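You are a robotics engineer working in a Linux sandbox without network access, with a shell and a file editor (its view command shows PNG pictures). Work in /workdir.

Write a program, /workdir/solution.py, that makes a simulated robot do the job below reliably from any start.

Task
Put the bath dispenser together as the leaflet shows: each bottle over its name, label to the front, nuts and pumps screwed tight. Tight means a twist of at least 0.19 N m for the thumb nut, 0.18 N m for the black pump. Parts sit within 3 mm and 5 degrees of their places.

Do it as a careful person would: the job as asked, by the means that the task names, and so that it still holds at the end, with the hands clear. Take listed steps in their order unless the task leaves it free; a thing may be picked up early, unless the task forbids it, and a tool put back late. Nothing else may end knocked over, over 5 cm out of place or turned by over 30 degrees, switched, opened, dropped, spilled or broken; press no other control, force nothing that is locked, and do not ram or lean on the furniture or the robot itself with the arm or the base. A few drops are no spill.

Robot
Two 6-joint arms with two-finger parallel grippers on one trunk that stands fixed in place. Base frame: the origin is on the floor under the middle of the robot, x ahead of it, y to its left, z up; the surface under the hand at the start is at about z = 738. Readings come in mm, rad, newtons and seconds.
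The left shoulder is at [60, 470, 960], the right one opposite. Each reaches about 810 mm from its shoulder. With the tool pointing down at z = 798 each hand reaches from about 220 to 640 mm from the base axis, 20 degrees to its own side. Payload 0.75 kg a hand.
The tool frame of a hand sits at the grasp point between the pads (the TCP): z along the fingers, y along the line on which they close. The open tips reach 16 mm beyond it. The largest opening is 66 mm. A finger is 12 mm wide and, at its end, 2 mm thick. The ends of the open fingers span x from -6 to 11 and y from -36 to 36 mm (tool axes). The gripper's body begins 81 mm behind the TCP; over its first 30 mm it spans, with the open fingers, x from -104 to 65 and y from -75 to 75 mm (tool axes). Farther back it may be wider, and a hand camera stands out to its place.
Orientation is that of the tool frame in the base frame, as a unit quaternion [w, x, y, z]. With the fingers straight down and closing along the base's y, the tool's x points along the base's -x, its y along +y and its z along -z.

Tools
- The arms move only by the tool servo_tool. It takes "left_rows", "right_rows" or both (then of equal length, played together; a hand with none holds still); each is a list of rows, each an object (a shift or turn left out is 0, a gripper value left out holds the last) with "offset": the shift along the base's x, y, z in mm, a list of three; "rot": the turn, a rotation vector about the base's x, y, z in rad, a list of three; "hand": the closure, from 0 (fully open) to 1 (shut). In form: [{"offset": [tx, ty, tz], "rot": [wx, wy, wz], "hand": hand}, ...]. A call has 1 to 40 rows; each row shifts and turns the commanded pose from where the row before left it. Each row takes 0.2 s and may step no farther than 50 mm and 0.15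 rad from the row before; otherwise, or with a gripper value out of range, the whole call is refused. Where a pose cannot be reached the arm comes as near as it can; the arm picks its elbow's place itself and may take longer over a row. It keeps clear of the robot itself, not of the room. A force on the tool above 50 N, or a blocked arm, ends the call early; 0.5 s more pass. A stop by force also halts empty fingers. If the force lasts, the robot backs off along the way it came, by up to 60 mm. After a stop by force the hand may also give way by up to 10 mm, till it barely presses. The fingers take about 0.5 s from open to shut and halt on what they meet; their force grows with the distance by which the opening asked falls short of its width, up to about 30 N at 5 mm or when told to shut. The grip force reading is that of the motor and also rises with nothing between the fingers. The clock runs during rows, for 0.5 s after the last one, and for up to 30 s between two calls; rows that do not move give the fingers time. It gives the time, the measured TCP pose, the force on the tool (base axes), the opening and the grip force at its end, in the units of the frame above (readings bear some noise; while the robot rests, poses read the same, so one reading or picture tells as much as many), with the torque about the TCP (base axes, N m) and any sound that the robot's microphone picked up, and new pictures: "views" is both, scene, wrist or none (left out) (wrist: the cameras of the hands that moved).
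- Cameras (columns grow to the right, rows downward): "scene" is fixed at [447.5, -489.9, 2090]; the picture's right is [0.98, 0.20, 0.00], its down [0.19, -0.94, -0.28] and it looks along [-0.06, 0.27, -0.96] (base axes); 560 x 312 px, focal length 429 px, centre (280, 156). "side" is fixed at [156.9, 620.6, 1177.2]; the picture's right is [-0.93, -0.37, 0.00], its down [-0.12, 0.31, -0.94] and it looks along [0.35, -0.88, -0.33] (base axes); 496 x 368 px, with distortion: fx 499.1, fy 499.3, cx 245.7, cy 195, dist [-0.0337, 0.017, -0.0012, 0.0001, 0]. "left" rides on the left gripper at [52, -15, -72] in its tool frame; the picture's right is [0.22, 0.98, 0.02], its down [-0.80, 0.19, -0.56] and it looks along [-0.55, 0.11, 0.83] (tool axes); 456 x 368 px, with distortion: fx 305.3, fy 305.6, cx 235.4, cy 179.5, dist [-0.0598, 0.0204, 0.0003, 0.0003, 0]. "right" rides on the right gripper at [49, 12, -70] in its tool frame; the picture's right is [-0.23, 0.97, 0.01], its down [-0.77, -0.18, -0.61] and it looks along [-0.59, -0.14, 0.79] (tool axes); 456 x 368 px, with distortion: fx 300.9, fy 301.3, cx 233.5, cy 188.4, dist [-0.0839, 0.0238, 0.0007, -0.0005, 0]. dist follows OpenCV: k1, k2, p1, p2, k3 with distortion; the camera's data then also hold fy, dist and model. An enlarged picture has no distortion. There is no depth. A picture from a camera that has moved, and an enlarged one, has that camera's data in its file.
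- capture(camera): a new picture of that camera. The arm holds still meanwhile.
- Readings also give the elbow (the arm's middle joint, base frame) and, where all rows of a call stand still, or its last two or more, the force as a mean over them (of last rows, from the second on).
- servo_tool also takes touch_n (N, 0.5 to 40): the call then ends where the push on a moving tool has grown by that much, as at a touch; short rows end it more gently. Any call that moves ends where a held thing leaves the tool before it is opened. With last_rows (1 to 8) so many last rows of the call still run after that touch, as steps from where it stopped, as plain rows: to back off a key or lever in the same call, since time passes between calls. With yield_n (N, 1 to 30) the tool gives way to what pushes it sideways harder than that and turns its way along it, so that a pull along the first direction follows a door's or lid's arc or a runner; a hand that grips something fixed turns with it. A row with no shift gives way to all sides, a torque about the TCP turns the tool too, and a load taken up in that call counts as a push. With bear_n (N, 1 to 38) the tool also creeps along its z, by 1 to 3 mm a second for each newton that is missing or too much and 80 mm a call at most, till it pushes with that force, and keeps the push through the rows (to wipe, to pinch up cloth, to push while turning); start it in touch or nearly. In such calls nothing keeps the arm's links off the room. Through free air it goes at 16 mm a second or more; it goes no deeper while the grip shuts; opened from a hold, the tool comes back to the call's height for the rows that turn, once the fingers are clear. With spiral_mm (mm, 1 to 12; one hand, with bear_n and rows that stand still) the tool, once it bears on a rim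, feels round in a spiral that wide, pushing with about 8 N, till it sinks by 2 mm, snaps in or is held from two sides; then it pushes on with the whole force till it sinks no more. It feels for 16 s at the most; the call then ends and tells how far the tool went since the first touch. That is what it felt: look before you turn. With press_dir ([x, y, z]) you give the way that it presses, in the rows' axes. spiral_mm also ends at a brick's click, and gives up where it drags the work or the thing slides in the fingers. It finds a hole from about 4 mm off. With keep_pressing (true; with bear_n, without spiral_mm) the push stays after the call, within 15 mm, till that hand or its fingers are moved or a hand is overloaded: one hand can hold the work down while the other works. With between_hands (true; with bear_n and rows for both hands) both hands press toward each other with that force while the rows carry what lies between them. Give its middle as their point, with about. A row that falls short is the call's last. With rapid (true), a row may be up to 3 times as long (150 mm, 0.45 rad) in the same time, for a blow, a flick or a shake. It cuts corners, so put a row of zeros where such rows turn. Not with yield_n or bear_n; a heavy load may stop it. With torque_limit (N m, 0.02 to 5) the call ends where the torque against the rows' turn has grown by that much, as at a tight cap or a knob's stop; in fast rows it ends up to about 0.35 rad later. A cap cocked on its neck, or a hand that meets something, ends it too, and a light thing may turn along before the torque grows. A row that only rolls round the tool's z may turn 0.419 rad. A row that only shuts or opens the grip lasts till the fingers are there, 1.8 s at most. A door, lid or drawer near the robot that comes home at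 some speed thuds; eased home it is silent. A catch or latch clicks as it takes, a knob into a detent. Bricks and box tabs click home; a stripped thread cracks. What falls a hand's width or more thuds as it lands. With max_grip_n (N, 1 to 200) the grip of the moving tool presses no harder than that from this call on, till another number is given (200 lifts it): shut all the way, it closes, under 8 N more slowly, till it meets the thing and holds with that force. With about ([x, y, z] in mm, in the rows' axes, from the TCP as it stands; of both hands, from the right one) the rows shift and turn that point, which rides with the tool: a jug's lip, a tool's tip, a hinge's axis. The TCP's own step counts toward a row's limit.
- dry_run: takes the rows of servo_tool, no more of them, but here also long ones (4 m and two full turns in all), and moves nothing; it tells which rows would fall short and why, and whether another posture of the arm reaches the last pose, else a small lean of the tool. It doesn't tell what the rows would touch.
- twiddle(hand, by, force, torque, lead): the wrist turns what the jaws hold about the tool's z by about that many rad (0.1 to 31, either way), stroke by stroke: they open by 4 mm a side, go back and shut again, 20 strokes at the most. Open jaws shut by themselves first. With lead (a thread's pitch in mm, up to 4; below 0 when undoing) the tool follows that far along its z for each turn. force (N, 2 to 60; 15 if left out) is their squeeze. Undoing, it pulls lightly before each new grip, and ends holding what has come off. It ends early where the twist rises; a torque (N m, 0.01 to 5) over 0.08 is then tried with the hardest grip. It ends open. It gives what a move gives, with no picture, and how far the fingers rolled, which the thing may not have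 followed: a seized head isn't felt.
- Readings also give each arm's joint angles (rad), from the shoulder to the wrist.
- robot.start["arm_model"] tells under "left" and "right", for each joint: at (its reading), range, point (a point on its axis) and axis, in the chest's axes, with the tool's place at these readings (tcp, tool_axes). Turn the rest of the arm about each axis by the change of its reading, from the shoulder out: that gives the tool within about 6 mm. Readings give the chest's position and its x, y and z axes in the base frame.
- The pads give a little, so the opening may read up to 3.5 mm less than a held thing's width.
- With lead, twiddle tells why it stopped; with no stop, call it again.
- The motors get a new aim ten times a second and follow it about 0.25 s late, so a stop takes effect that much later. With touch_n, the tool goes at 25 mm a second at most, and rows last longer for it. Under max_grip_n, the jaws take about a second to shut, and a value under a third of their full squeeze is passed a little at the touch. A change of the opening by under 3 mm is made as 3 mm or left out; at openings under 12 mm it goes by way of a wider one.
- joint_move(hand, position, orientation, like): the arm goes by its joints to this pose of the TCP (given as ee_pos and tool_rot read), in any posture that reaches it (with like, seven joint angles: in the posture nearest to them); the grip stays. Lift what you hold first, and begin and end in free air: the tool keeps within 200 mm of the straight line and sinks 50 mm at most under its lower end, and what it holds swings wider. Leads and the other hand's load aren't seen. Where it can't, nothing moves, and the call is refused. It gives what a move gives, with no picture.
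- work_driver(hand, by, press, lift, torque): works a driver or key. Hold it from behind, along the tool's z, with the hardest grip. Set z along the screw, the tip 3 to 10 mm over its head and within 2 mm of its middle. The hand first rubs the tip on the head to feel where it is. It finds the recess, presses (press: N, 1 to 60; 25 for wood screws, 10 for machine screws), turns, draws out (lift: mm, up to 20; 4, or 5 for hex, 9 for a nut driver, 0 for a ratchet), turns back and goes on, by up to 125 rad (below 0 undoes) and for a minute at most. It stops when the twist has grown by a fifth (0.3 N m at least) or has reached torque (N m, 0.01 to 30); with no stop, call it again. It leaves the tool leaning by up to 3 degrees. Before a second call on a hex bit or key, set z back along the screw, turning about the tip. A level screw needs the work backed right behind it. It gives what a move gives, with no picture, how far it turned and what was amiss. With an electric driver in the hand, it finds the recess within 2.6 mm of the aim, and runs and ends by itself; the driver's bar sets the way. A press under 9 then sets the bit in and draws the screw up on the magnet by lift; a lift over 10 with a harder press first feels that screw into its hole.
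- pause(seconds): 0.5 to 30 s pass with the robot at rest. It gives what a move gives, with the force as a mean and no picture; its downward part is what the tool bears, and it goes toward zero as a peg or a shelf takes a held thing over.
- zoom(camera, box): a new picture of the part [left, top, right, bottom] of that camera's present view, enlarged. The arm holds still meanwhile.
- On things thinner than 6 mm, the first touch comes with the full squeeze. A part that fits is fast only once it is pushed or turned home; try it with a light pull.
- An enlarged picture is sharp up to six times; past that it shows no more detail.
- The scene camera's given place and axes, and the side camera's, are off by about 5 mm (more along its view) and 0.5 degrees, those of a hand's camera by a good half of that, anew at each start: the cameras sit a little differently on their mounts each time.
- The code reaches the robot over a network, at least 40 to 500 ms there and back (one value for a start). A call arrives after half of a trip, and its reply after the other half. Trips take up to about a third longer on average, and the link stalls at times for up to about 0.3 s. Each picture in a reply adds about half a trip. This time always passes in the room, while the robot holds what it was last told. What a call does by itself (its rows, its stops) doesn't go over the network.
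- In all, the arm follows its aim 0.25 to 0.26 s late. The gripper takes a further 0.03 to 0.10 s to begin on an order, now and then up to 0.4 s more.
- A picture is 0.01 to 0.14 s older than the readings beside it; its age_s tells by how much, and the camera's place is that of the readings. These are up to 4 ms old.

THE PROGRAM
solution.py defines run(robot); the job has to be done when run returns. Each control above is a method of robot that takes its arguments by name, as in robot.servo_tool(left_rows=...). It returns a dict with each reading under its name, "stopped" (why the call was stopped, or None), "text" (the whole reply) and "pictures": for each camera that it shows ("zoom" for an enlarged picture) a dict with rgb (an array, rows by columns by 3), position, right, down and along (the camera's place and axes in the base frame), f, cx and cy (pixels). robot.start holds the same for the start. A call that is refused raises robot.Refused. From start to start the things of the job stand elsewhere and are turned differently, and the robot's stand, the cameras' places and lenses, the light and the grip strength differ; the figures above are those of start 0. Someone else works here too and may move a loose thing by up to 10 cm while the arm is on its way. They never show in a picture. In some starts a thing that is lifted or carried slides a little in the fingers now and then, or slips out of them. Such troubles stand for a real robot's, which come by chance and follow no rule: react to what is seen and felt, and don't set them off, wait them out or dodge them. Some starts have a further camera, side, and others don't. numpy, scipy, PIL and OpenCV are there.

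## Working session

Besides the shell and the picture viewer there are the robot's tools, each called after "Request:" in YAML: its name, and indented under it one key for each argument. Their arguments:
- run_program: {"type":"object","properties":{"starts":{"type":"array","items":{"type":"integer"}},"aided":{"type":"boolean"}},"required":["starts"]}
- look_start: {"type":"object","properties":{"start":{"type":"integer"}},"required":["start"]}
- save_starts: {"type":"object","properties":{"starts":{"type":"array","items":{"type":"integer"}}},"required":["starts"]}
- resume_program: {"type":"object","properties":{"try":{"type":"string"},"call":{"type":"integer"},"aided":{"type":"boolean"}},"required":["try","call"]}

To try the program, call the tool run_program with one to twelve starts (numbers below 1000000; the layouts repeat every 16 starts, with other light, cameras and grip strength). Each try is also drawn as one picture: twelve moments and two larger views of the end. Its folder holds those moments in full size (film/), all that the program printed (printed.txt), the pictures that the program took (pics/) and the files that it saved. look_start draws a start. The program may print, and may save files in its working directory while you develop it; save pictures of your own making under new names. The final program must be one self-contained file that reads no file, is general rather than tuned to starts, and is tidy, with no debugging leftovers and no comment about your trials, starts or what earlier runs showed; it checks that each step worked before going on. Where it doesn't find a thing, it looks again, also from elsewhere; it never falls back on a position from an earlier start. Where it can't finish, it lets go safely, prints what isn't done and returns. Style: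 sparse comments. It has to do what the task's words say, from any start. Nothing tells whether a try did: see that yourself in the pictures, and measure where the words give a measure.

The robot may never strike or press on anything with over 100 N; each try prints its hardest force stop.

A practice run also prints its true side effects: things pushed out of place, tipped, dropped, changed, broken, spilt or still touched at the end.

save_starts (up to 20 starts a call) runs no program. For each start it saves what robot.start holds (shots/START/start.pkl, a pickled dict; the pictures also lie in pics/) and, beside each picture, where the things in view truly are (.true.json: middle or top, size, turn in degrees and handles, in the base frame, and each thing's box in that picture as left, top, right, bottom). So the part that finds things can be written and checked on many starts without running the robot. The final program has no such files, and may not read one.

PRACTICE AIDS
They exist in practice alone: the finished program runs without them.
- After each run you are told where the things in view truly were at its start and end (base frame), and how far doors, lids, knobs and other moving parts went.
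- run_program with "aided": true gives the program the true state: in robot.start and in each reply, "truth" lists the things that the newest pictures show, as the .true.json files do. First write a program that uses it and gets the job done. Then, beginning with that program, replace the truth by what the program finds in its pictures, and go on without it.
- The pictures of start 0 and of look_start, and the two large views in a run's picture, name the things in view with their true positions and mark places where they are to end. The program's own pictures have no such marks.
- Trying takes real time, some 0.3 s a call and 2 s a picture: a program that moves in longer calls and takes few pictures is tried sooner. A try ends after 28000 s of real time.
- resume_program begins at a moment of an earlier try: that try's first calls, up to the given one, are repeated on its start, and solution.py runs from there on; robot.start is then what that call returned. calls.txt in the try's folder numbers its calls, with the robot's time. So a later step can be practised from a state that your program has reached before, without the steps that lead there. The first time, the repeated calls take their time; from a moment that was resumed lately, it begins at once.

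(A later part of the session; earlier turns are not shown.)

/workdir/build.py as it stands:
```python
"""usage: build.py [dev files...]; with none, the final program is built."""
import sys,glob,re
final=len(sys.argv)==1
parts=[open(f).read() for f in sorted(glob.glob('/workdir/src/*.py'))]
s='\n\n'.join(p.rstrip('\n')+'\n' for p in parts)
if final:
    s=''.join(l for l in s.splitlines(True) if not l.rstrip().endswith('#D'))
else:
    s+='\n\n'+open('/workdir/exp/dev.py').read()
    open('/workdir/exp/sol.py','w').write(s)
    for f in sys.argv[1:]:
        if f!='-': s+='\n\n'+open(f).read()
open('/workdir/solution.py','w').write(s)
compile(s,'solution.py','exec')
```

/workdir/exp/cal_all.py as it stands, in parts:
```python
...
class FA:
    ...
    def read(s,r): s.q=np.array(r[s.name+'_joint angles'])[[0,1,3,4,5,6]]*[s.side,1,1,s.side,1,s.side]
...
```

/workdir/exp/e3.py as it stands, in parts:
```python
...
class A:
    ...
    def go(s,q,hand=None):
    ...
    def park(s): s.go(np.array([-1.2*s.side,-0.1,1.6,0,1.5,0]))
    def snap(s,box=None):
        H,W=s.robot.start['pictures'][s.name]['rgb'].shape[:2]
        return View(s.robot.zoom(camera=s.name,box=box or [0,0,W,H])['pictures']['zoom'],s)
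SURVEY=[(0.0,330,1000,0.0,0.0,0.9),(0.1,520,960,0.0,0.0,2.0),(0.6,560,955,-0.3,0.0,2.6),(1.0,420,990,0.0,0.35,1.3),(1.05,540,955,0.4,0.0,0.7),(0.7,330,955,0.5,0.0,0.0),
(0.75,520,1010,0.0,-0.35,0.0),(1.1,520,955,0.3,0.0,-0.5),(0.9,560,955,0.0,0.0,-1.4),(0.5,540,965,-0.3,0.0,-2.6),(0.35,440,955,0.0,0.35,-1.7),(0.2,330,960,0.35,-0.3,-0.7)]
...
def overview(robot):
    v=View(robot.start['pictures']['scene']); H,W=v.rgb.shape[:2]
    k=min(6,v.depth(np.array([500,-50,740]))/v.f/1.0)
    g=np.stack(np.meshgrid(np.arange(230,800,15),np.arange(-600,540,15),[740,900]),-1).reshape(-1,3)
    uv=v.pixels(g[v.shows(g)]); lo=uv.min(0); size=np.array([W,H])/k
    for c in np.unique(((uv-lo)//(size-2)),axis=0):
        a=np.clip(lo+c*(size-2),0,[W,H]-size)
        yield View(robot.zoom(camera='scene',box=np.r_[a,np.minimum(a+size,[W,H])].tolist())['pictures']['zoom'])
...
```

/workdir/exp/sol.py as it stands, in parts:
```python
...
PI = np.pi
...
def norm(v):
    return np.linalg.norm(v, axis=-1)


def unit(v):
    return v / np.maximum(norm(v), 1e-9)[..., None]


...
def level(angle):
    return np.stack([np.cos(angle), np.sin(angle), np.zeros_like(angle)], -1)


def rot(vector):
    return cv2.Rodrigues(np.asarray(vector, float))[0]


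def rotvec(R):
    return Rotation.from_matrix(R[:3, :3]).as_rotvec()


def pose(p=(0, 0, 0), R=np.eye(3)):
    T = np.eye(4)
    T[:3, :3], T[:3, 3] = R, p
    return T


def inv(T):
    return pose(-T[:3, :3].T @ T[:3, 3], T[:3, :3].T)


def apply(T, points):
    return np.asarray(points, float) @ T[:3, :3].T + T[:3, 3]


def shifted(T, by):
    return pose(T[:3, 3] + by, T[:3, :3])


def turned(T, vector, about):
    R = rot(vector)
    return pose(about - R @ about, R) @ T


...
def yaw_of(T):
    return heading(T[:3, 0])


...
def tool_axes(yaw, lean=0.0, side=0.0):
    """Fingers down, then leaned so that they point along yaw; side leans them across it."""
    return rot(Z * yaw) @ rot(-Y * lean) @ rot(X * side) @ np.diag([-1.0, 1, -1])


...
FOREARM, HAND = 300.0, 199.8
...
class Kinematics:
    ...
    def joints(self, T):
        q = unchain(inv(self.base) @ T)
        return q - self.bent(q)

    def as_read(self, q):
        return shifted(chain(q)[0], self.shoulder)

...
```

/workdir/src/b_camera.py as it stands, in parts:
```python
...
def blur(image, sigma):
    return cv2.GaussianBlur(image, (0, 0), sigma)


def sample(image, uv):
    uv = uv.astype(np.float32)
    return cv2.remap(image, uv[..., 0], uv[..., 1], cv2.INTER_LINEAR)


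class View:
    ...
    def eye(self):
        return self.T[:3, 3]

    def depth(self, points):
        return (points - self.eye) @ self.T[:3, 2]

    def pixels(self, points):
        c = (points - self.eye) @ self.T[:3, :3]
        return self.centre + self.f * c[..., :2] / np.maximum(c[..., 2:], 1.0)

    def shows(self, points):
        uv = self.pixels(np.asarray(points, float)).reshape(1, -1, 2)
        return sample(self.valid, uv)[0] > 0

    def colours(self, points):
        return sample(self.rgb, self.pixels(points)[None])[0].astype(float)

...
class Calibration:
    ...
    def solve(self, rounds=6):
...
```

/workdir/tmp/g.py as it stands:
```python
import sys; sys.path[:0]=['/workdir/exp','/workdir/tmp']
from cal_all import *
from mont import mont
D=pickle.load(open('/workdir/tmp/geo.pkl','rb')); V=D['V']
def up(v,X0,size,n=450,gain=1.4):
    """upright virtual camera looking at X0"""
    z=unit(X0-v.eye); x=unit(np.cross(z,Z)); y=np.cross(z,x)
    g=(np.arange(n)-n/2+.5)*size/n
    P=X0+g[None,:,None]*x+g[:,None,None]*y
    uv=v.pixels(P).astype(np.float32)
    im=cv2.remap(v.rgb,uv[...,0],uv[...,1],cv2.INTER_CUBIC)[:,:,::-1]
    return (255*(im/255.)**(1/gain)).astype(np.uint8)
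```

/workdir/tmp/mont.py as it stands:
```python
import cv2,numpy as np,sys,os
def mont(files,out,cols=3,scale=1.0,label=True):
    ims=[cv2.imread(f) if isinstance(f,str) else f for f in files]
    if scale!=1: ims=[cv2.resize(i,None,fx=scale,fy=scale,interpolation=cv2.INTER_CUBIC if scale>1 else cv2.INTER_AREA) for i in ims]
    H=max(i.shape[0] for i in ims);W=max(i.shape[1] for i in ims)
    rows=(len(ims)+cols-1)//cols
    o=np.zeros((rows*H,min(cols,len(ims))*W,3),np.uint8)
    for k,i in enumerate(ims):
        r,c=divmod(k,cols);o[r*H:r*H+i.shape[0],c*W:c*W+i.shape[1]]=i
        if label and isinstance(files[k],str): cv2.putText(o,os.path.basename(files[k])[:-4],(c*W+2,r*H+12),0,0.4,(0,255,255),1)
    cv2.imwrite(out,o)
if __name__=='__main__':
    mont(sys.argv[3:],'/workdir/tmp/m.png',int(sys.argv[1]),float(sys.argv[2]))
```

View /workdir/tmp/m.png

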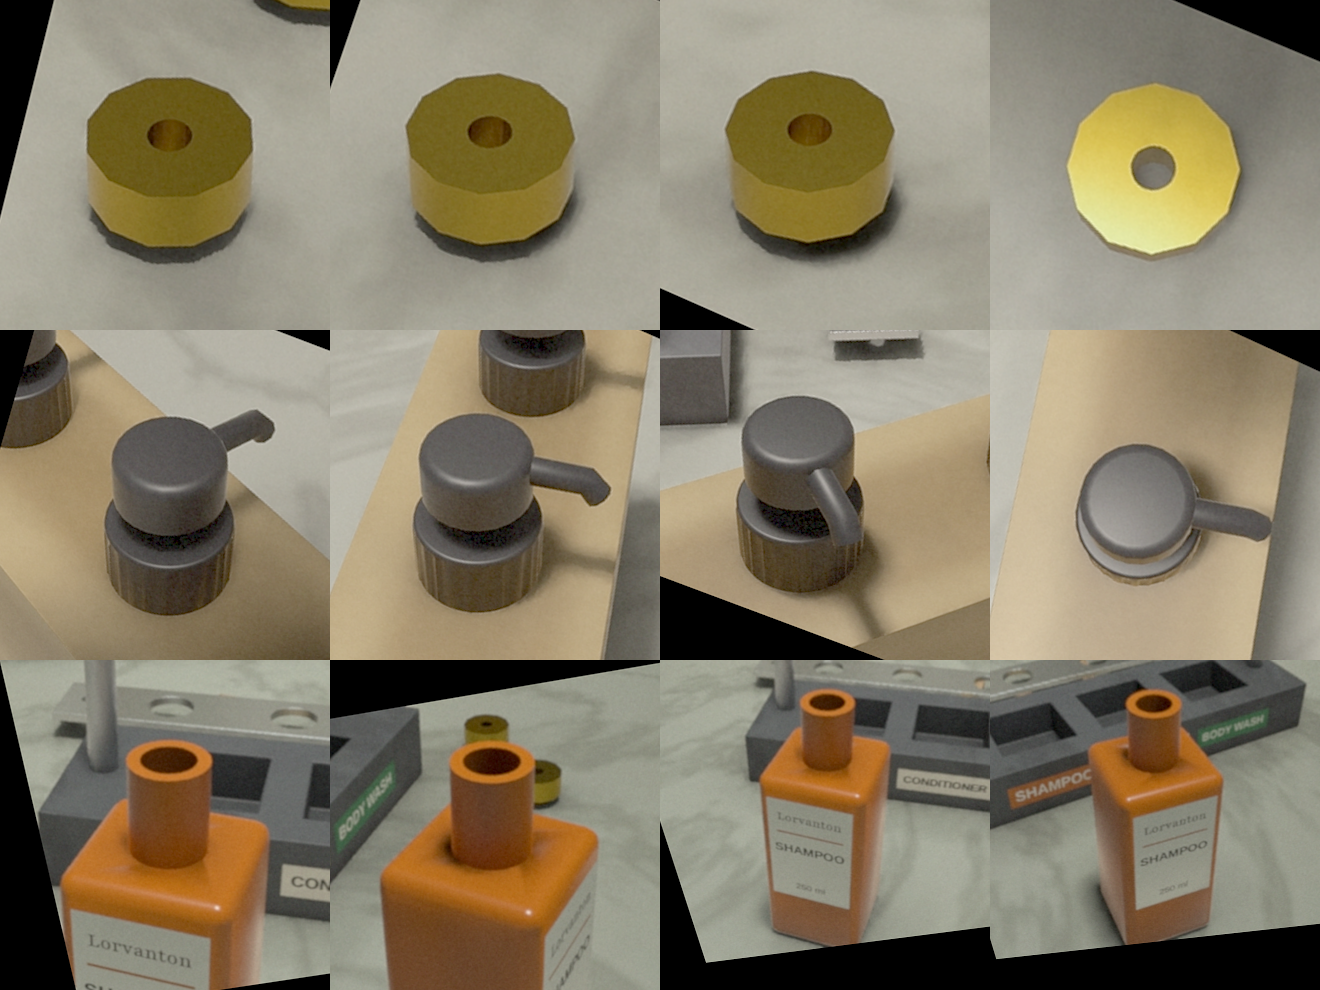

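```bash
cd /workdir && cat > src/c_shapes.py <<'E'
# ---------------------------------------------------------------- shapes

class Shape:
    """Upright blocks and cylinders: their edges, to be seen, and their planes, to hide and to hit things."""
    SIDES = 12

    def __init__(self, spacing=2.5):
        self.spacing = spacing
        self.lines, self.marks = np.zeros((0, 4, 3)), np.zeros((0, 2))
        self.planes = np.zeros((0, self.SIDES + 2, 4))

    def edge(self, points, along, face, other, sharp, rounding):
        self.lines = np.r_[self.lines, np.stack(np.broadcast_arrays(points, along, face, other), 1)]
        self.marks = np.r_[self.marks, np.tile([sharp and not rounding, rounding], (len(points), 1))]

    def spaced(self, a, b):
        n = max(1, int(round(norm(b - a) / self.spacing)))
        return a + (np.arange(n)[:, None] + 0.5) / n * (b - a)

    def solid(self, at, reach, low, high):
        normals = np.r_[level(np.arange(self.SIDES) * 2 * PI / self.SIDES), [Z, -Z]]
        offsets = normals @ at + np.r_[reach(normals[:-2]), high, -low]
        self.planes = np.r_[self.planes, np.c_[normals, -offsets][None]]

    def block(self, length, width, low, high, at=(0, 0), rounding=0.0, hollow=False):
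        at, half = np.r_[at, 0], np.array([length / 2, width / 2, 0])
        inner = half - rounding * (X + Y)
        for out in X, Y, -X, -Y:
            along = np.cross(Z, out)
            a, b = at + (out - along) * inner, at + (out + along) * inner
            self.edge(self.spaced(a, b) + (high - rounding) * Z, along, Z, Z if hollow else out, True, rounding)
            if not hollow:
                self.edge(self.spaced(a, b) + (low + rounding) * Z, along, -Z, out, True, rounding)
                self.edge(b + self.spaced((low + rounding) * Z, (high - rounding) * Z), Z, out, along, True, rounding)
        if not hollow:
            self.solid(at, lambda n: np.abs(n) @ inner + rounding, low, high)
        return self

    def cylinder(self, radius, low, high, at=(0, 0), rounding=0.0, hollow=False):
        at, n = np.r_[at, 0], max(12, int(2 * PI * radius / self.spacing))
        out = level(np.arange(n) * 2 * PI / n)
        self.edge(at + out * (radius - rounding) + (high - rounding) * Z, np.cross(Z, out),
                  Z, Z if hollow else out, True, rounding)
        if not hollow:
            self.edge(at + out * radius + low * Z, np.cross(Z, out), -Z, out, True, 0)
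            for way in Z, -Z:
                self.edge(at + self.spaced(low * Z, (high - rounding) * Z), way, 0 * Z, 0 * Z, False, radius)
            self.solid(at, lambda normals: np.full(len(normals), 0.965 * radius), low, high)
        return self

    def outline(self, eye):
        """Points of the edges that face the eye, and their directions."""
        points, along, face, other = self.lines.transpose(1, 0, 2)
        ray = eye - points
        a, b = (face * ray).sum(1) > 0, (other * ray).sum(1) >= 0
        use = (a != b) | (a & (self.marks[:, 0] > 0))
        out = unit(np.cross(along[use], ray[use]))
        out *= np.where((out * (face + other)[use]).sum(1) < 0, -1, 1)[:, None]
        return points[use] + out * self.marks[use, 1:], along[use]

    def hides(self, points, eye, margin):
        start = self.planes[..., :3] @ points.T + self.planes[..., 3:] - margin
        slope = self.planes[..., :3] @ (eye - points).T + 1e-9
        t = -start / slope
        return (np.where(slope < 0, t, 0).max(1) < np.where(slope > 0, t, 1).min(1)).any(0)

    def distance(self, points):
        return (self.planes[..., :3] @ points.T + self.planes[..., 3:]).max(1).min(0)


class Thing:
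    def __init__(self, kind, shape, T, scale=1.0):
        self.kind, self.shape, self.T, self.scale = kind, shape, T, scale

    @property
    def place(self):
        return self.T[:3, 3]

    def local(self, points):
        return (points - self.place) @ self.T[:3, :3] / self.scale

    def point(self, local):
        return apply(self.T, np.asarray(local, float) * self.scale)

    def outline(self, eye):
        points, along = self.shape.outline(self.local(eye))
        return self.point(points), along @ self.T[:3, :3].T

    def hides(self, points, eye, margin=-0.3):
        return self.shape.hides(self.local(points), self.local(eye), margin)

    def distance(self, points):
        return self.shape.distance(self.local(points)) * self.scale


def find_edges(view, points, along, reach):
    """For each point: the direction across its edge, how far off the seen edge lies, and a weight."""
    across = unit(np.cross(along, points - view.eye))
    pixel = np.median(view.depth(points)) / view.f
    reach = max(reach, 1.2 * pixel)
    step = max(reach / 8, 0.5 * pixel)
    n = int(2 * reach / step) + 3
    offsets = np.arange(-n, n + 1) * step
    grid = (points[:, None, None] + along[:, None, None] * np.linspace(-1.2, 1.2, 5)[:, None, None]
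            + across[:, None, None] * offsets[:, None])
    image = view.smooth(0.6 * step / pixel)
    profile = sample(image, view.pixels(grid).reshape(len(points), -1, 2)).reshape(grid.shape).mean(1)
    slope = norm(profile[:, 2:] - profile[:, :-2])
    left, middle, right = slope[:, :-2], slope[:, 1:-1], slope[:, 2:]
    worth = np.sqrt(middle) * (middle > left) * (middle >= right) * np.exp(-0.5 * (offsets[2:-2] / reach) ** 2)
    pick = np.arange(len(points)), worth.argmax(1)
    fraction = (right - left)[pick] / np.maximum(2 * (2 * middle - left - right)[pick], 1e-6)
    strength = middle[pick] * (worth[pick] > 0)
    grain = 4 * np.percentile(slope, 30) + 0.5
    return across, offsets[2:-2][pick[1]] + step * np.clip(fraction, -1, 1), strength ** 2 / (strength ** 2 + grain ** 2)
E
python3 - <<'E'
import re
s=open('/workdir/src/b_camera.py').read()
s=s.replace('''    def colours(self, points):''','''    def smooth(self, sigma):
        return blur(16 * np.sqrt(self.rgb.astype(np.float32) + 8), max(sigma, 0.7))

    def colours(self, points):''')
open('/workdir/src/b_camera.py','w').write(s)
E
python3 build.py -
cat >> tmp/g.py <<'E'
def draw(v,things,X0=None,size=None,n=450,gain=1.4):
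    z=unit(X0-v.eye); x=unit(np.cross(z,Z)); y=np.cross(z,x); d=norm(X0-v.eye)
    im=up(v,X0,size,n,gain).copy()
    for t in things:
        P,A=t.outline(v.eye); P=P[~np.any([o.hides(P,v.eye) for o in things],0)]
        r=P-v.eye; uv=np.c_[r@x,r@y]/(r@z)[:,None]*d*n/size+n/2-.5
        for u in uv.round().astype(int):
            if 0<=u[0]<n and 0<=u[1]<n: im[u[1],u[0]]=(0,0,255)
    return im
def measure(make,p0,T,views,K=0.972,reaches=(3,3,2,2,1,1,.6,.6,.4,.4),sp=(5,5,.01,.0001,.0001,.05),others=()):
    names=list(p0); p=np.array(list(p0.values()),float); T=T.copy()
    mk=lambda p,T: Thing('x',make(**dict(zip(names,p))),T,K)
    for reach in reaches:
        th=mk(p,T); var=[mk(p+e,T) for e in np.eye(len(p))*1e-6]; J=[];R=[];W=[]
        for v in views:
            P,A=th.outline(v.eye); ok=v.shows(P)&~np.any([o.hides(P,v.eye) for o in (th,*others)],0)
            if ok.sum()<3: continue
            m,d,w=find_edges(v,P[ok],A[ok],reach)
            Js=np.array([((t.outline(v.eye)[0]-P)[ok]*m).sum(1)*1e6 for t in var]).T
            J.append(np.c_[m,np.cross(P[ok]-th.place,m),Js]);R.append(d);W.append(w)
        J,R,W=map(np.concatenate,(J,R,W)); x=np.zeros(J.shape[1])
        for it in range(4):
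            w=W/(1+((R-J@x)/(reach/2))**2); H=J.T@(J*w[:,None])+np.diag(1/np.r_[sp,np.full(len(p),3)]**2); x=np.linalg.solve(H,J.T@(w*R))
        T=shifted(turned(T,x[3:6],T[:3,3]),x[:3]); p+=x[6:]
    print({n:round(float(a),2) for n,a in zip(names,p)},T[:3,3],np.degrees(yaw_of(T)).round(2),'med',np.median(np.abs(R)).round(2))
    return mk(p,T)
E
cat > /tmp/x.py <<'E'
exec(open('/workdir/tmp/g.py').read())
tb=D['C'].table
def stand(L,W,H,pk,pitch,pp,pr,ph,sr,sh):
    s=Shape().block(L,W,0,H)
    for i in(-1,0,1): s.block(pk,pk,0,H,(i*pitch,0),hollow=True)
    for i in(-1,1): s.cylinder(pr,H,ph,(i*pp,0)).cylinder(sr,ph,sh,(i*pp,0))
    return s
P=lambda x,y,z,a: pose([x,y,z],rot(Z*np.radians(a)))
S=measure(stand,dict(L=280,W=90,H=36,pk=53,pitch=74,pp=122,pr=7,ph=121,sr=3,sh=136),P(481,-64,tb,-106),[v for v in V if v.tag=='stand' and v.f>400],reaches=(5,5,4,3,3,2,2,1,1,.6,.6,.4,.4))
def plate(L,W,z0,z1,r,pitch,r2,pp):
    s=Shape().block(L,W,z0,z1)
    for i in(-1,0,1): s.cylinder(r,0,z1,(i*pitch,0),hollow=True)
    for i in(-1,1): s.cylinder(r2,0,z1,(i*pp,0),hollow=True)
    return s
PL=measure(plate,dict(L=276,W=44,z0=13,z1=18,r=14,pitch=74,r2=4.2,pp=122),P(602,-56,tb,-107),[v for v in V if v.tag=='plate'],others=[S])
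N=measure(lambda r,z0,z1,r2: Shape(1).cylinder(r,z0,z1).cylinder(r2,0,z1,hollow=True),dict(r=13,z0=4,z1=16,r2=3.4),P(340,-161,tb,0),[v for v in V if v.tag=='nut' and v.f>400],reaches=(1.5,1,1,.6,.6,.4,.4))
PU=measure(lambda r,z0,z1,r2,z2,z3,ro,ro2: Shape(1).cylinder(r,z0,z1,rounding=ro).cylinder(r2,z2,z3,rounding=ro2),dict(r=16,z0=105,z1=123,r2=13,z2=131,z3=147,ro=1.5,ro2=3),P(467,-373,tb,0),[v for v in V if v.tag=='pump' and v.f>400],reaches=(2,1.5,1,1,.6,.6,.4,.4))
B=measure(lambda w,h,ro,r,z1,r2: Shape(2).block(w,w,0,h,rounding=ro).cylinder(r,h,z1).cylinder(r2,0,z1,hollow=True),dict(w=50,h=103,ro=5,r=12,z1=133,r2=8),P(352,33,tb,-113),[v for v in V if v.tag=='bottle' and v.f>400]+[V[41]])
pickle.dump((S,PL,N,PU,B),open('/workdir/tmp/fit.pkl','wb'))
mont([draw(V[33],[S,PL],S.point([0,0,50]),300),draw(V[36],[S],S.point([122,0,100]),100),draw(V[28],[S],S.point([122,0,100]),100),draw(V[37],[S],S.point([60,0,30]),130),draw(V[39],[PL],PL.point([90,0,15]),130),draw(V[49],[N],N.point([0,0,8]),50),draw(V[59],[PU],PU.point([0,0,125]),80),draw(V[82],[B],B.point([0,0,110]),90),draw(V[84],[B],B.point([0,0,66]),150)],'/workdir/tmp/m.png',3)
E
time python3 /tmp/x.py
```

```text
{'L': 278.6, 'W': 89.44, 'H': 39.62, 'pk': 52.14, 'pitch': 71.83, 'pp': 122.03, 'pr': 6.82, 'ph': 120.32, 'sr': 2.82, 'sh': 135.08} [480.28 -66.25 750.14] -107.13 med 0.21
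{'L': 277.37, 'W': 47.67, 'z0': 13.06, 'z1': 13.07, 'r': 11.65, 'pitch': 72.62, 'r2': 3.56, 'pp': 125.22} [602.74 -60.32 750.08] -107.36 med 0.14
{'r': 12.65, 'z0': 4.31, 'z1': 15.57, 'r2': 3.29} [ 338.22 -160.71  750.08] -2.3 med 0.21Traceback (most recent call last):
  File "/tmp/x.py", line 17, in <module>
    PU=measure(lambda r,z0,z1,r2,z2,z3,ro,ro2: Shape(1).cylinder(r,z0,z1,rounding=ro).cylinder(r2,z2,z3,rounding=ro2),dict(r=16,z0=105,z1=123,r2=13,z2=131,z3=147,ro=1.5,ro2=3),P(467,-373,tb,0),[v for v in V if v.tag=='pump' and v.f>400],reaches=(2,1.5,1,1,.6,.6,.4,.4))
  File "<string>", line 31, in measure
ValueError: operands could not be broadcast together with shapes (241,3) (239,3) 

real	0m3.400s
user	0m3.370s
sys	0m0.268s
```

View /workdir/tmp/m.png

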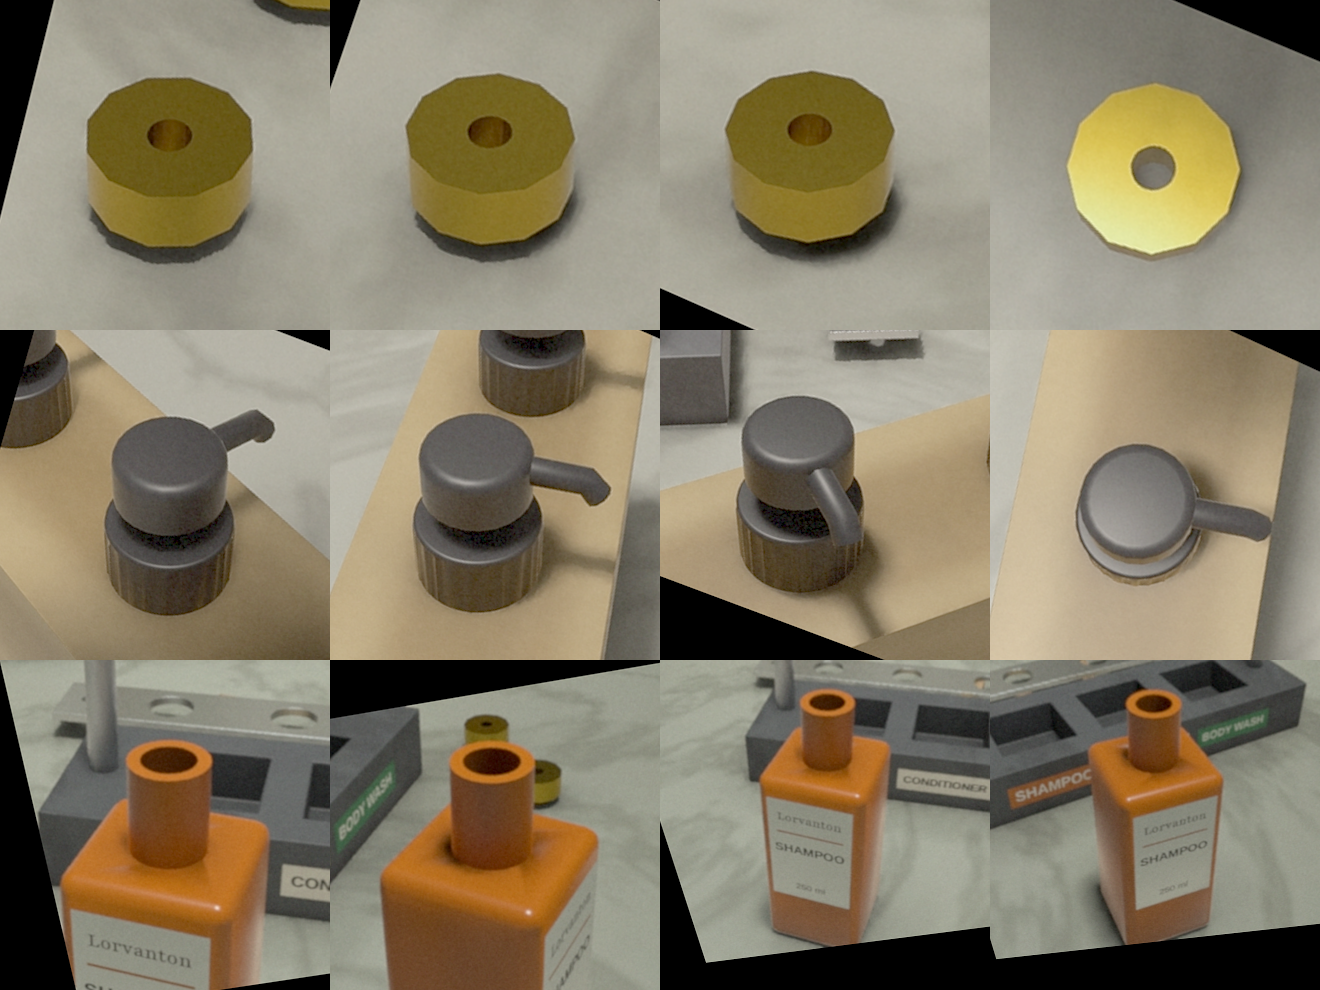

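```bash
cd /workdir && sed -i 's/p=np.array(list(p0.values()),float);/p=np.array(list(p0.values()),float)+np.random.rand(len(p0))*0.01;/' tmp/g.py && sed -i 's/pitch=74/pitch=72/g; s/P(602,-56,tb,-107)/P(601,-60,tb,-107.3)/; s/z0=13,z1=18,r=14/z0=12,z1=17,r=13/; s/H=36/H=40/; s/P(481,-64,tb,-106)/P(480.3,-66.2,tb,-107)/; s/reaches=(5,5,4,3,3,2,2,/reaches=(2,/; s/others=\[S\]/others=[S],reaches=(1.5,1,1,.6,.6,.4,.4)/; s/P(467,-373/P(464,-374/' /tmp/x.py && python3 /tmp/x.py
```

```text
{'L': 278.61, 'W': 89.44, 'H': 39.68, 'pk': 52.14, 'pitch': 71.84, 'pp': 122.03, 'pr': 6.82, 'ph': 120.36, 'sr': 2.82, 'sh': 135.08} [480.27 -66.25 750.09] -107.13 med 0.2
{'L': 275.38, 'W': 43.93, 'z0': 13.05, 'z1': 17.69, 'r': 13.46, 'pitch': 71.88, 'r2': 4.04, 'pp': 121.7} [600.74 -60.63 750.08] -107.34 med 0.13
{'r': 12.65, 'z0': 4.31, 'z1': 15.57, 'r2': 3.29} [ 338.22 -160.71  750.08] -2.3 med 0.21
{'r': 16.1, 'z0': 105.58, 'z1': 124.51, 'r2': 13.35, 'z2': 132.8, 'z3': 147.02, 'ro': 2.61, 'ro2': 2.95} [ 461.36 -374.33  750.08] -1.06 med 0.16
{'w': 51.53, 'h': 105.36, 'ro': 9.38, 'r': 11.53, 'z1': 133.18, 'r2': 7.4} [353.02  31.98 750.08] -114.17 med 0.15
```

View /workdir/tmp/m.png

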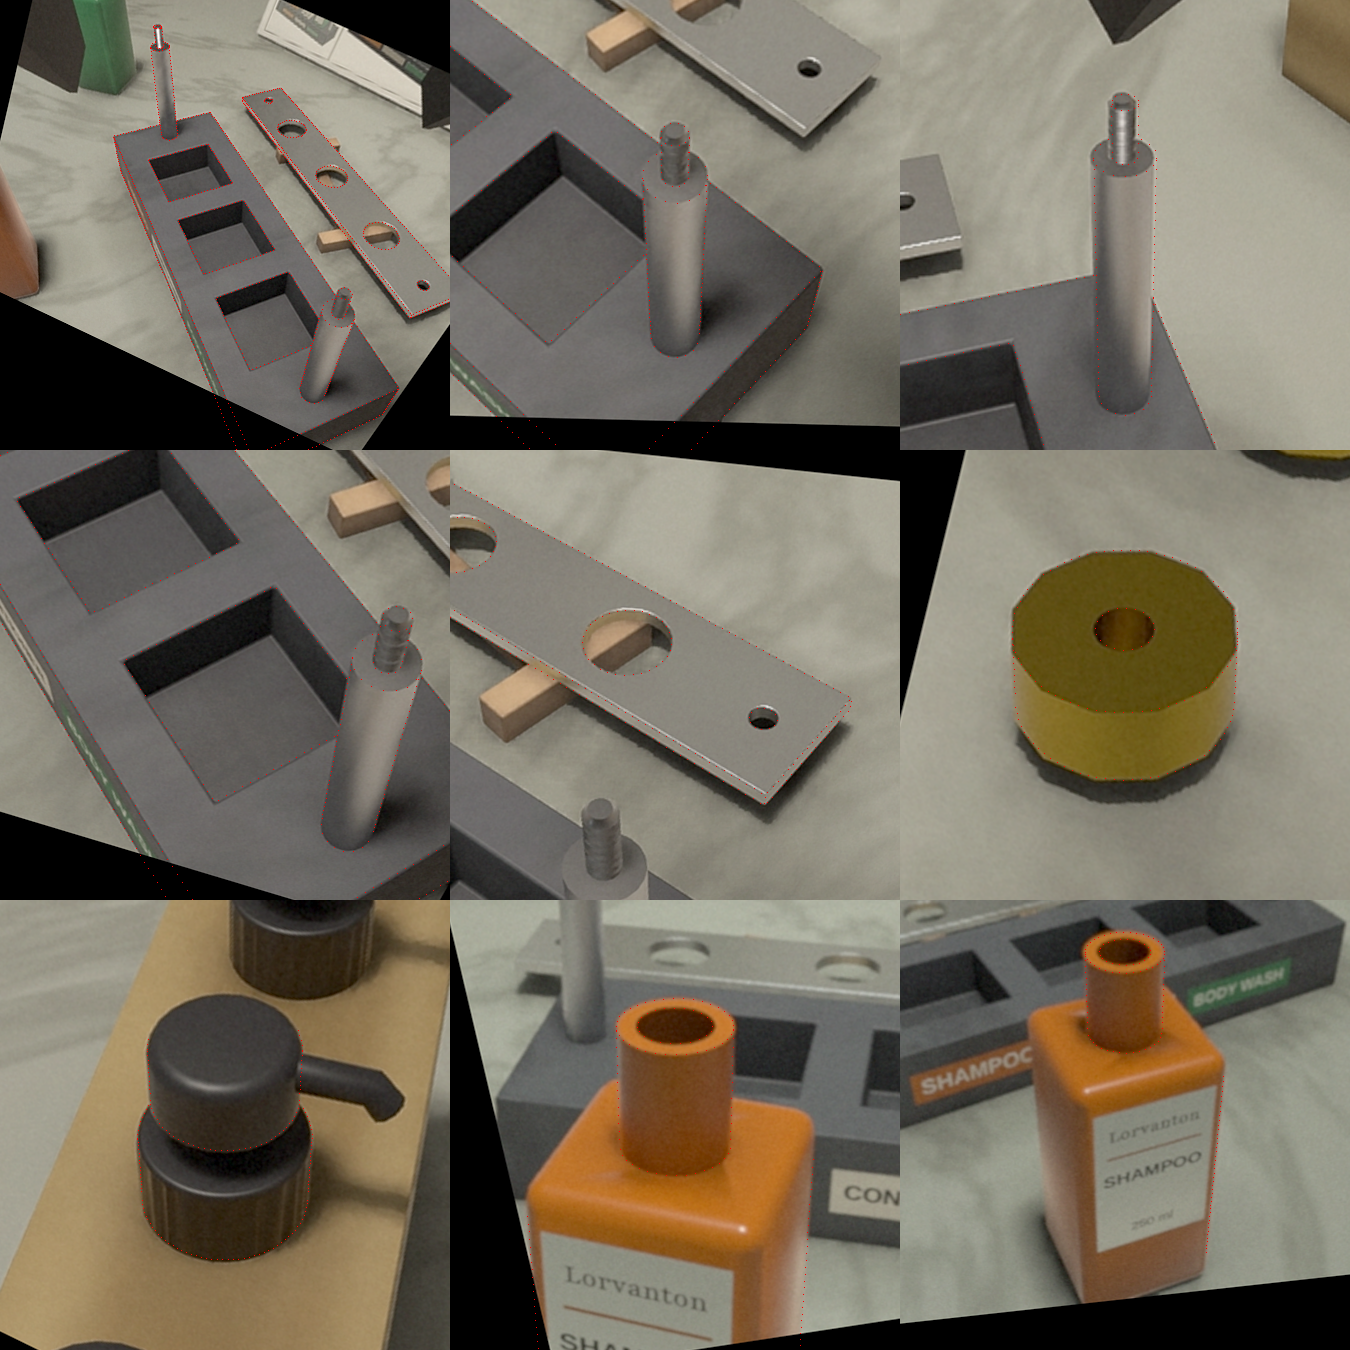

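```bash
cd /workdir
cat > exp/e5.py <<'E'
def main(robot):
    arms={h:A(robot,h) for h in('left','right')}
    th={}
    for t in robot.start['truth']: th.setdefault(t['name'].split()[-1],[]).append(t)
    sx=int(th['stand'][0]['centre'][1])
    for a in arms.values(): a.park()
    l,r=arms['left'],arms['right']
    def sv(rows,**k):
        o=robot.servo_tool(right_rows=rows,**k); r.read(o); return o
    if abs(sx+64)<4:
        robot.tag='tile'; tiles=list(overview(robot))
        for a in arms.values():
            robot.tag='cal'
            for b,rr,z,lean,side,yaw in SURVEY:
                b*=a.side; R=tool_axes(b-yaw*a.side,lean,side*a.side); p=a.kin.shoulder+level(b)*rr+R[:,2]*HAND; p[2]=z
                a.go(a.kin.joints(pose(p,R))); a.snap()
            a.park()
        X0=np.array([400,-150,1010.]); R=tool_axes(-1.1,0.95); p=X0+Z*50-R@(np.array([50,0,-70])+unit(np.array([-0.35,0,1]))*340); q=l.kin.joints(pose(p,R)); print(q,p)
        l.go(q)
        for hand in(0,0.6):
            for yaw in(-1.1,-0.3,0.47,1.25,2.04):
                r.go(r.kin.joints(pose(X0-Z*30,tool_axes(yaw))),hand); robot.tag='hand'; v=l.snap()
                P=robot.start['pictures']['left']; H,W=P['rgb'].shape[:2]
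                uv=(v.pixels(X0+20*Z)-v.centre)*P['f']/v.f+[P['cx'],P['cy']]; s=np.array([W,H])/2
                lo=np.clip(uv-s/2,0,[W,H]-s); l.snap(np.r_[lo,np.minimum(lo+s,[W,H])].tolist())
            robot.tag='own'; r.snap()
        r.go(r.aim,1); r.snap()
    elif abs(sx+154)<4:
        r.go(r.kin.joints(pose([480,-130,930],tool_axes(0.7))))
        for name,d in(('tan',level(0.7+PI/2)),('rad',level(0.7)),('z',Z)):
            for wig in(0,0.02):
                robot.tag='pre'; sv([{'offset':(-d*20).tolist()},{},{}]); sv([{'offset':(d*2).tolist()}]*9+[{}]); out=[]
                for i in range(20):
                    robot.tag=name+str(wig)
                    o=sv([{'offset':(d*0.25).tolist(),'rot':[0,0,wig]},{'rot':[0,0,-wig]},{}]); out.append(r.kin.as_read(r.q)[:3,3]@d)
                print(name,wig,np.diff(out).round(1))
                sv([{'offset':(-d*3).tolist()}])
        print(o['text'])
    elif abs(sx+83)<4:
        q0=r.kin.joints(pose([480,-130,960],tool_axes(0.7))); r.go(q0)
        T=r.kin.as_read(q0); qu=Rot.from_matrix(T[:3,:3]).as_quat()[[3,0,1,2]]
        for d in(30*Z,-30*Z,30*Y,0*Z):
            sv([{'offset':d.tolist()},{},{}])
            o=robot.joint_move(hand='right',position=T[:3,3].tolist(),orientation=qu.tolist()); r.read(o); print('jm',((q0-r.q)*1000).round(1),o['t'])
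            sv([{},{}]); print('  ',((q0-r.q)*1000).round(1))
        def step(q,wig=0.02):
            a,b=r.kin.as_read(r.aim),r.kin.as_read(q); r.aim=q; w=b[:3,2]*wig
            sv([{'offset':(b-a)[:3,3].tolist(),'rot':rotvec(rot(w)@(b@inv(a))[:3,:3]).tolist()},{'rot':(-w).tolist()},{}])
        for j,st,n in((0,.7,10),(1,3,14),(2,2,14),(3,1.2,10),(4,1.2,10)):
            robot.tag='j%d'%j; out=[]
            step(r.aim+np.eye(6)[j]*0.03); out.append(r.q[j])
            for sg in(-1,1):
                for i in range(n): step(r.aim+np.eye(6)[j]*st*sg/1000); out.append(r.q[j])
            print(j,st,(np.diff(out)*1000).round(1))
    else:
        s=th['stand'][0]; k=s['size'][0]/280; a=np.radians(s['yaw']); p=np.array(s['centre'])+level(a)*122*k; p[2]=s['foot_top_z'][1]-20
        r.go(r.kin.joints(pose(p+90*Z,tool_axes(0.3)))); r.go(r.kin.joints(pose(p,tool_axes(0.3))))
        o=sv([{'hand':1},{},{}],views='wrist'); print(o['text'])
        for i in range(6):
            o=sv([{'offset':[0,-2,0]}]*3+[{}],views='scene'); print(o['right_ee_pos'],o['right_contact_force'],o['stopped'],[(t['centre'],t['yaw']) for t in o['truth'] if 'stand' in t['name']])
            if o['stopped']: break
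        o=sv([{'hand':0},{},{}]); sv([{'offset':[0,0,30]}]*3)
E
python3 build.py exp/e3.py exp/e5.py
```

```text
(no output)
```

Request:
run_program:
  starts: [0,1,3,5]
  aided: true

```text
start 0: the program ran to its end; ended at 192 s after 141 calls; force stops 0; side effects: none; picture: runs/012_start0/film.png
truly, at the start (base frame, mm): shampoo bottle middle [562.0, 59.0, 803.0], turned -111.0 degrees; conditioner bottle middle [339.0, -11.0, 803.0], turned -92.0 degrees; body wash bottle middle [427.0, 109.0, 803.0], turned -106.0 degrees; locking plate middle [595.0, -132.0, 752.0], turned -105.0 degrees; thumb nut middle [319.0, -216.0, 746.0], turned -80.0 degrees; thumb nut middle [576.0, -348.0, 746.0], turned -93.0 degrees; black pump middle [368.0, -433.0, 818.0], turned 4.0 degrees; black pump middle [441.0, -428.0, 818.0], turned 4.0 degrees; black pump middle [514.0, -423.0, 818.0], turned 4.0 degrees; pump block middle [441.0, -420.0, 789.0], turned -86.0 degrees; slate dispenser stand middle [468.0, -154.0, 805.0], turned -96.0 degrees; plate rest middle [590.0, -133.0, 744.0], turned -92.0 degrees
truly, at the end (base frame, mm): shampoo bottle middle [562.0, 59.0, 803.0], turned -111.0 degrees; conditioner bottle middle [339.0, -11.0, 803.0], turned -92.0 degrees; body wash bottle middle [427.0, 109.0, 803.0], turned -106.0 degrees; locking plate middle [595.0, -132.0, 752.0], turned -105.0 degrees; thumb nut middle [319.0, -216.0, 746.0], turned -80.0 degrees; thumb nut middle [576.0, -348.0, 746.0], turned -93.0 degrees; black pump middle [368.0, -433.0, 818.0], turned 4.0 degrees; black pump middle [441.0, -428.0, 818.0], turned 4.0 degrees; black pump middle [514.0, -423.0, 818.0], turned 4.0 degrees; slate dispenser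 stand middle [468.0, -154.0, 805.0], turned -96.0 degrees; plate rest middle [590.0, -133.0, 744.0], turned -92.0 degrees; leaflet middle [778.0, -132.0, 872.0], turned -92.0 degrees; pump block middle [441.0, -420.0, 789.0], turned -86.0 degrees
tan 0 [0.  0.  0.  1.1 0.  0.  1.6 0.  0.  0.  0.  0.  1.1 0.  0.  0.  0.  1.1 1.1]
tan 0.02 [0.  2.1 0.  0.  0.  0.  0.5 0.  0.  1.1 0.  0.  1.1 0.  1.1 0.  0.  0.  0.5]
rad 0 [0.  0.  1.1 0.  0.  0.  1.3 0.  0.  0.  0.6 0.  0.  1.  0.  0.  1.1 0.  0. ]
rad 0.02 [ 0.   0.   0.   1.   0.   0.4  0.   0.7  0.   0.4  0.4 -0.4  0.4  0.8  0.2  0.   0.9  0.2  0. ]
z 0 [0.  0.  0.  0.  0.  0.6 0.  0.  0.  2.4 0.  0.  0.  0.  0.  0.  0.  0.  0. ]
z 0.02 [-0.   0.  -0.   0.9 -0.  -0.  -0.6 -0.   0.6  0.6  0.   0.9  0.  -0.   0.   0.   0.6  0.   0. ]
t: 190.7
left_ee_pos: [189.6, 805.3, 1089.5]
left_tool_rot: [0.058, -0.562, 0.825, 0.029]
left_contact_force: [3.8, 8.7, 3.2]
left_ft_torque: [0.03, 0.08, 0.04]
left_grip_width: 66.0
left_grasp_force: 0.1
left_joint angles: [-1.213, -0.082, 0.0, 1.574, 0.019, 1.522, -0.016]
left_elbow: [72.1, 503.0, 1263.9]
right_ee_pos: [475.5, -130.5, 922.3]
right_tool_rot: [-0.009, -0.347, 0.938, 0.001]
right_contact_force: [-2.1, -1.6, -0.7]
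right_ft_torque: [-0.1, -0.09, 0.02]
right_grip_width: 66.0
right_grasp_force: 0.0
right_joint angles: [0.682, 0.712, 0.0, 0.946, 0.007, 1.501, -0.028]
right_elbow: [247.0, -318.1, 1147.8]
right joints allow a turn about the tool's z of: [2.967, -2.967]
chest position: [0.1, 0.1, 960.0]
chest axes: [[1.0, 0.0, 0.0], [0.0, 1.0, 0.0], [0.0, 0.0, 1.0]]
real 83

start 1: the program ran to its end; ended at 175 s after 136 calls; force stops 0; side effects: none; picture: runs/012_start1/film.png
truly, at the start (base frame, mm): shampoo bottle middle [636.0, 143.0, 808.0], turned -92.0 degrees; conditioner bottle middle [545.0, 273.0, 808.0], turned -67.0 degrees; body wash bottle middle [379.0, 121.0, 808.0], turned -179.0 degrees; locking plate middle [596.0, -80.0, 754.0], turned -97.0 degrees; thumb nut middle [358.0, -300.0, 748.0], turned -58.0 degrees; thumb nut middle [492.0, -284.0, 748.0], turned -99.0 degrees; black pump middle [443.0, -405.0, 824.0], turned 8.0 degrees; black pump middle [519.0, -394.0, 824.0], turned 8.0 degrees; black pump middle [595.0, -384.0, 824.0], turned 8.0 degrees; slate dispenser stand middle [478.0, -83.0, 810.0], turned -107.0 degrees; pump block middle [518.0, -386.0, 794.0], turned -82.0 degrees; plate rest middle [591.0, -81.0, 746.0], turned -111.0 degrees; leaflet middle [749.0, -93.0, 863.0], turned -100.0 degrees
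truly, at the end (base frame, mm): shampoo bottle middle [636.0, 143.0, 808.0], turned -92.0 degrees; conditioner bottle middle [545.0, 273.0, 808.0], turned -67.0 degrees; body wash bottle middle [379.0, 121.0, 808.0], turned -179.0 degrees; locking plate middle [596.0, -80.0, 754.0], turned -97.0 degrees; thumb nut middle [358.0, -300.0, 748.0], turned -58.0 degrees; thumb nut middle [492.0, -284.0, 748.0], turned -99.0 degrees; black pump middle [443.0, -405.0, 824.0], turned 8.0 degrees; black pump middle [519.0, -394.0, 824.0], turned 8.0 degrees; black pump middle [595.0, -384.0, 824.0], turned 8.0 degrees; slate dispenser stand middle [478.0, -83.0, 810.0], turned -107.0 degrees; plate rest middle [591.0, -81.0, 746.0], turned -111.0 degrees; leaflet middle [749.0, -93.0, 863.0], turned -100.0 degrees; pump block middle [518.0, -386.0, 794.0], turned -82.0 degrees
jm [ 3.5 -6.7 -0.9 -5.  -3.8  3.5] 17.6
   [ 3.5 -6.7 -1.9 -5.  -3.8  3.5]
jm [  3.5  -6.7 -17.9  -5.    5.2   3.5] 20.8
   [  3.5  -6.7 -15.9  -5.    3.2   3.5]
jm [  1.5 -37.7  -1.9  -3.   -3.8  -3.5] 24.1
   [  1.5 -37.7  -3.9  -3.   -1.8  -2.5]
jm [  1.5 -37.7  -3.9  -3.   -1.8  -2.5] 27.1
   [  1.5 -37.7  -3.9  -3.   -1.8  -2.5]
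0 0.7 [-2.  0. -1.  0.  0.  0.  0.  0. -4.  0.  0.  0.  0.  0.  2.  0.  2.  0.  0.  0.]
1 3 [ 0.  0.  0.  0.  0.  0.  0. -5.  0.  0. -9. -5.  0.  0.  0.  0.  0.  0.  0.  0.  0.  0.  0.  0.  5.  7.  0.  4.]
2 2 [ 0.  7.  0. -6.  0. -3. -2. -3. -5.  0. -2. -4. -5. -5.  3. 13. -2.  0.  5.  0. 12.  7.  0.  0. -5.  2.  3.  0.]
3 1.2 [-1.  0. -2.  0.  0. -7.  0.  0.  0.  0.  0.  0.  0.  0.  0.  5.  0.  0.  0.  0.]
4 1.2 [-3.  0.  0.  0.  0.  1. -3. -7.  2.  1.  0.  0.  2.  2.  5. -7.  5.  0.  2.  2.]
real 78

start 3: the program ran to its end; ended at 143 s after 95 calls; force stops 0; side effects: none; picture: runs/012_start3/film.png
truly, at the start (base frame, mm): shampoo bottle middle [352.0, 33.0, 814.0], turned -113.0 degrees; conditioner bottle middle [530.0, 339.0, 814.0], turned -124.0 degrees; body wash bottle middle [542.0, 212.0, 814.0], turned 120.0 degrees; locking plate middle [602.0, -56.0, 764.0], turned -107.0 degrees; thumb nut middle [340.0, -161.0, 757.0], turned -79.0 degrees; thumb nut middle [369.0, -211.0, 757.0], turned -56.0 degrees; black pump middle [394.0, -385.0, 829.0], turned 4.0 degrees; black pump middle [467.0, -380.0, 829.0], turned 4.0 degrees; black pump middle [540.0, -375.0, 829.0], turned 4.0 degrees; pump block middle [467.0, -373.0, 801.0], turned -86.0 degrees; slate dispenser stand middle [481.0, -64.0, 816.0], turned -106.0 degrees
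truly, at the end (base frame, mm): shampoo bottle middle [352.0, 33.0, 814.0], turned -113.0 degrees; conditioner bottle middle [530.0, 339.0, 814.0], turned -124.0 degrees; body wash bottle middle [542.0, 212.0, 814.0], turned 120.0 degrees; locking plate middle [602.0, -56.0, 764.0], turned -107.0 degrees; thumb nut middle [340.0, -161.0, 757.0], turned -79.0 degrees; thumb nut middle [369.0, -211.0, 757.0], turned -56.0 degrees; black pump middle [394.0, -385.0, 829.0], turned 4.0 degrees; black pump middle [467.0, -380.0, 829.0], turned 4.0 degrees; black pump middle [540.0, -375.0, 829.0], turned 4.0 degrees; slate dispenser stand middle [481.0, -64.0, 816.0], turned -106.0 degrees; pump block middle [467.0, -373.0, 801.0], turned -86.0 degrees; plate rest middle [597.0, -60.0, 756.0], turned -116.0 degrees
[-1.03 -0.18  1.73 -0.1   0.64  0.12] [ 290.98   64.2  1155.26]
real 80

start 5: the program ran to its end; ended at 30 s after 13 calls; force stops 0; side effects: none; picture: runs/012_start5/film.png
truly, at the start (base frame, mm): shampoo bottle middle [597.0, 70.0, 809.0], turned -138.0 degrees; conditioner bottle middle [535.0, 178.0, 809.0], turned -102.0 degrees; body wash bottle middle [368.0, 116.0, 809.0], turned 87.0 degrees; locking plate middle [596.0, -119.0, 759.0], turned -88.0 degrees; thumb nut middle [370.0, -250.0, 753.0], turned -95.0 degrees; thumb nut middle [453.0, -302.0, 753.0], turned -137.0 degrees; black pump middle [338.0, -382.0, 823.0], turned -17.0 degrees; black pump middle [404.0, -407.0, 823.0], turned -21.0 degrees; black pump middle [471.0, -433.0, 823.0], turned -21.0 degrees; pump block middle [407.0, -400.0, 795.0], turned -111.0 degrees; slate dispenser stand middle [468.0, -108.0, 810.0], turned -82.0 degrees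; plate rest middle [594.0, -117.0, 751.0], turned -99.0 degrees
truly, at the end (base frame, mm): shampoo bottle middle [597.0, 70.0, 809.0], turned -138.0 degrees; conditioner bottle middle [535.0, 178.0, 809.0], turned -102.0 degrees; body wash bottle middle [368.0, 116.0, 809.0], turned 87.0 degrees; locking plate middle [596.0, -119.0, 759.0], turned -88.0 degrees; thumb nut middle [370.0, -250.0, 753.0], turned -95.0 degrees; thumb nut middle [453.0, -302.0, 753.0], turned -137.0 degrees; black pump middle [338.0, -382.0, 823.0], turned -17.0 degrees; black pump middle [404.0, -407.0, 823.0], turned -21.0 degrees; black pump middle [471.0, -433.0, 823.0], turned -21.0 degrees; pump block middle [407.0, -400.0, 795.0], turned -111.0 degrees; slate dispenser stand middle [465.0, -121.0, 810.0], turned -83.0 degrees; plate rest middle [594.0, -117.0, 751.0], turned -99.0 degrees; leaflet middle [815.0, -60.0, 877.0], turned -78.0 degrees
t: 17.5
left_ee_pos: [190.6, 804.7, 1090.9]
left_tool_rot: [0.061, -0.563, 0.824, 0.029]
left_contact_force: [4.1, 11.0, 6.0]
left_mean force: [4.52, 11.16, 5.8]
left_ft_torque: [-0.33, 0.1, 0.02]
left_grip_width: 66.0
left_grasp_force: 0.0
left_joint angles: [-1.211, -0.084, 0.0, 1.573, 0.023, 1.522, -0.012]
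left_elbow: [71.8, 502.1, 1263.9]
right_ee_pos: [481.9, -222.6, 856.9]
right_tool_rot: [0.004, -0.148, 0.989, 0.003]
right_contact_force: [-3.3, -1.8, 2.9]
right_mean force: [-2.19, -1.12, 3.87]
right_ft_torque: [0.42, -0.04, 0.03]
right_grip_width: 13.5
right_grasp_force: 33.0
right_joint angles: [0.529, 0.576, 0.0, 1.417, 0.003, 1.14, 0.229]
right_elbow: [243.9, -361.8, 1179.1]
right joints allow a turn about the tool's z of: [2.793, -3.142]
chest position: [0.1, 0.1, 960.1]
chest axes: [[1.0, 0.0, 0.0], [0.0, 1.0, 0.0], [0.0, 0.0, 1.0]]
[482.0, -222.8, 856.8] [10.2, 8.1, 5.9] None [([468.0, -108.0, 810.0], -82.0)]
[481.3, -223.4, 856.8] [14.2, 12.4, 5.3] None [([468.0, -108.0, 810.0], -82.0)]
[479.7, -225.2, 856.6] [13.5, 12.8, 4.8] None [([467.0, -110.0, 810.0], -82.0)]
[477.8, -228.1, 856.8] [12.4, 12.4, 3.0] None [([466.0, -113.0, 810.0], -83.0)]
[476.3, -231.9, 856.4] [11.3, 13.2, 3.9] None [([465.0, -117.0, 810.0], -83.0)]
[475.4, -236.0, 856.4] [9.9, 14.3, 4.6] None [([464.0, -121.0, 810.0], -83.0)]
real 20
```

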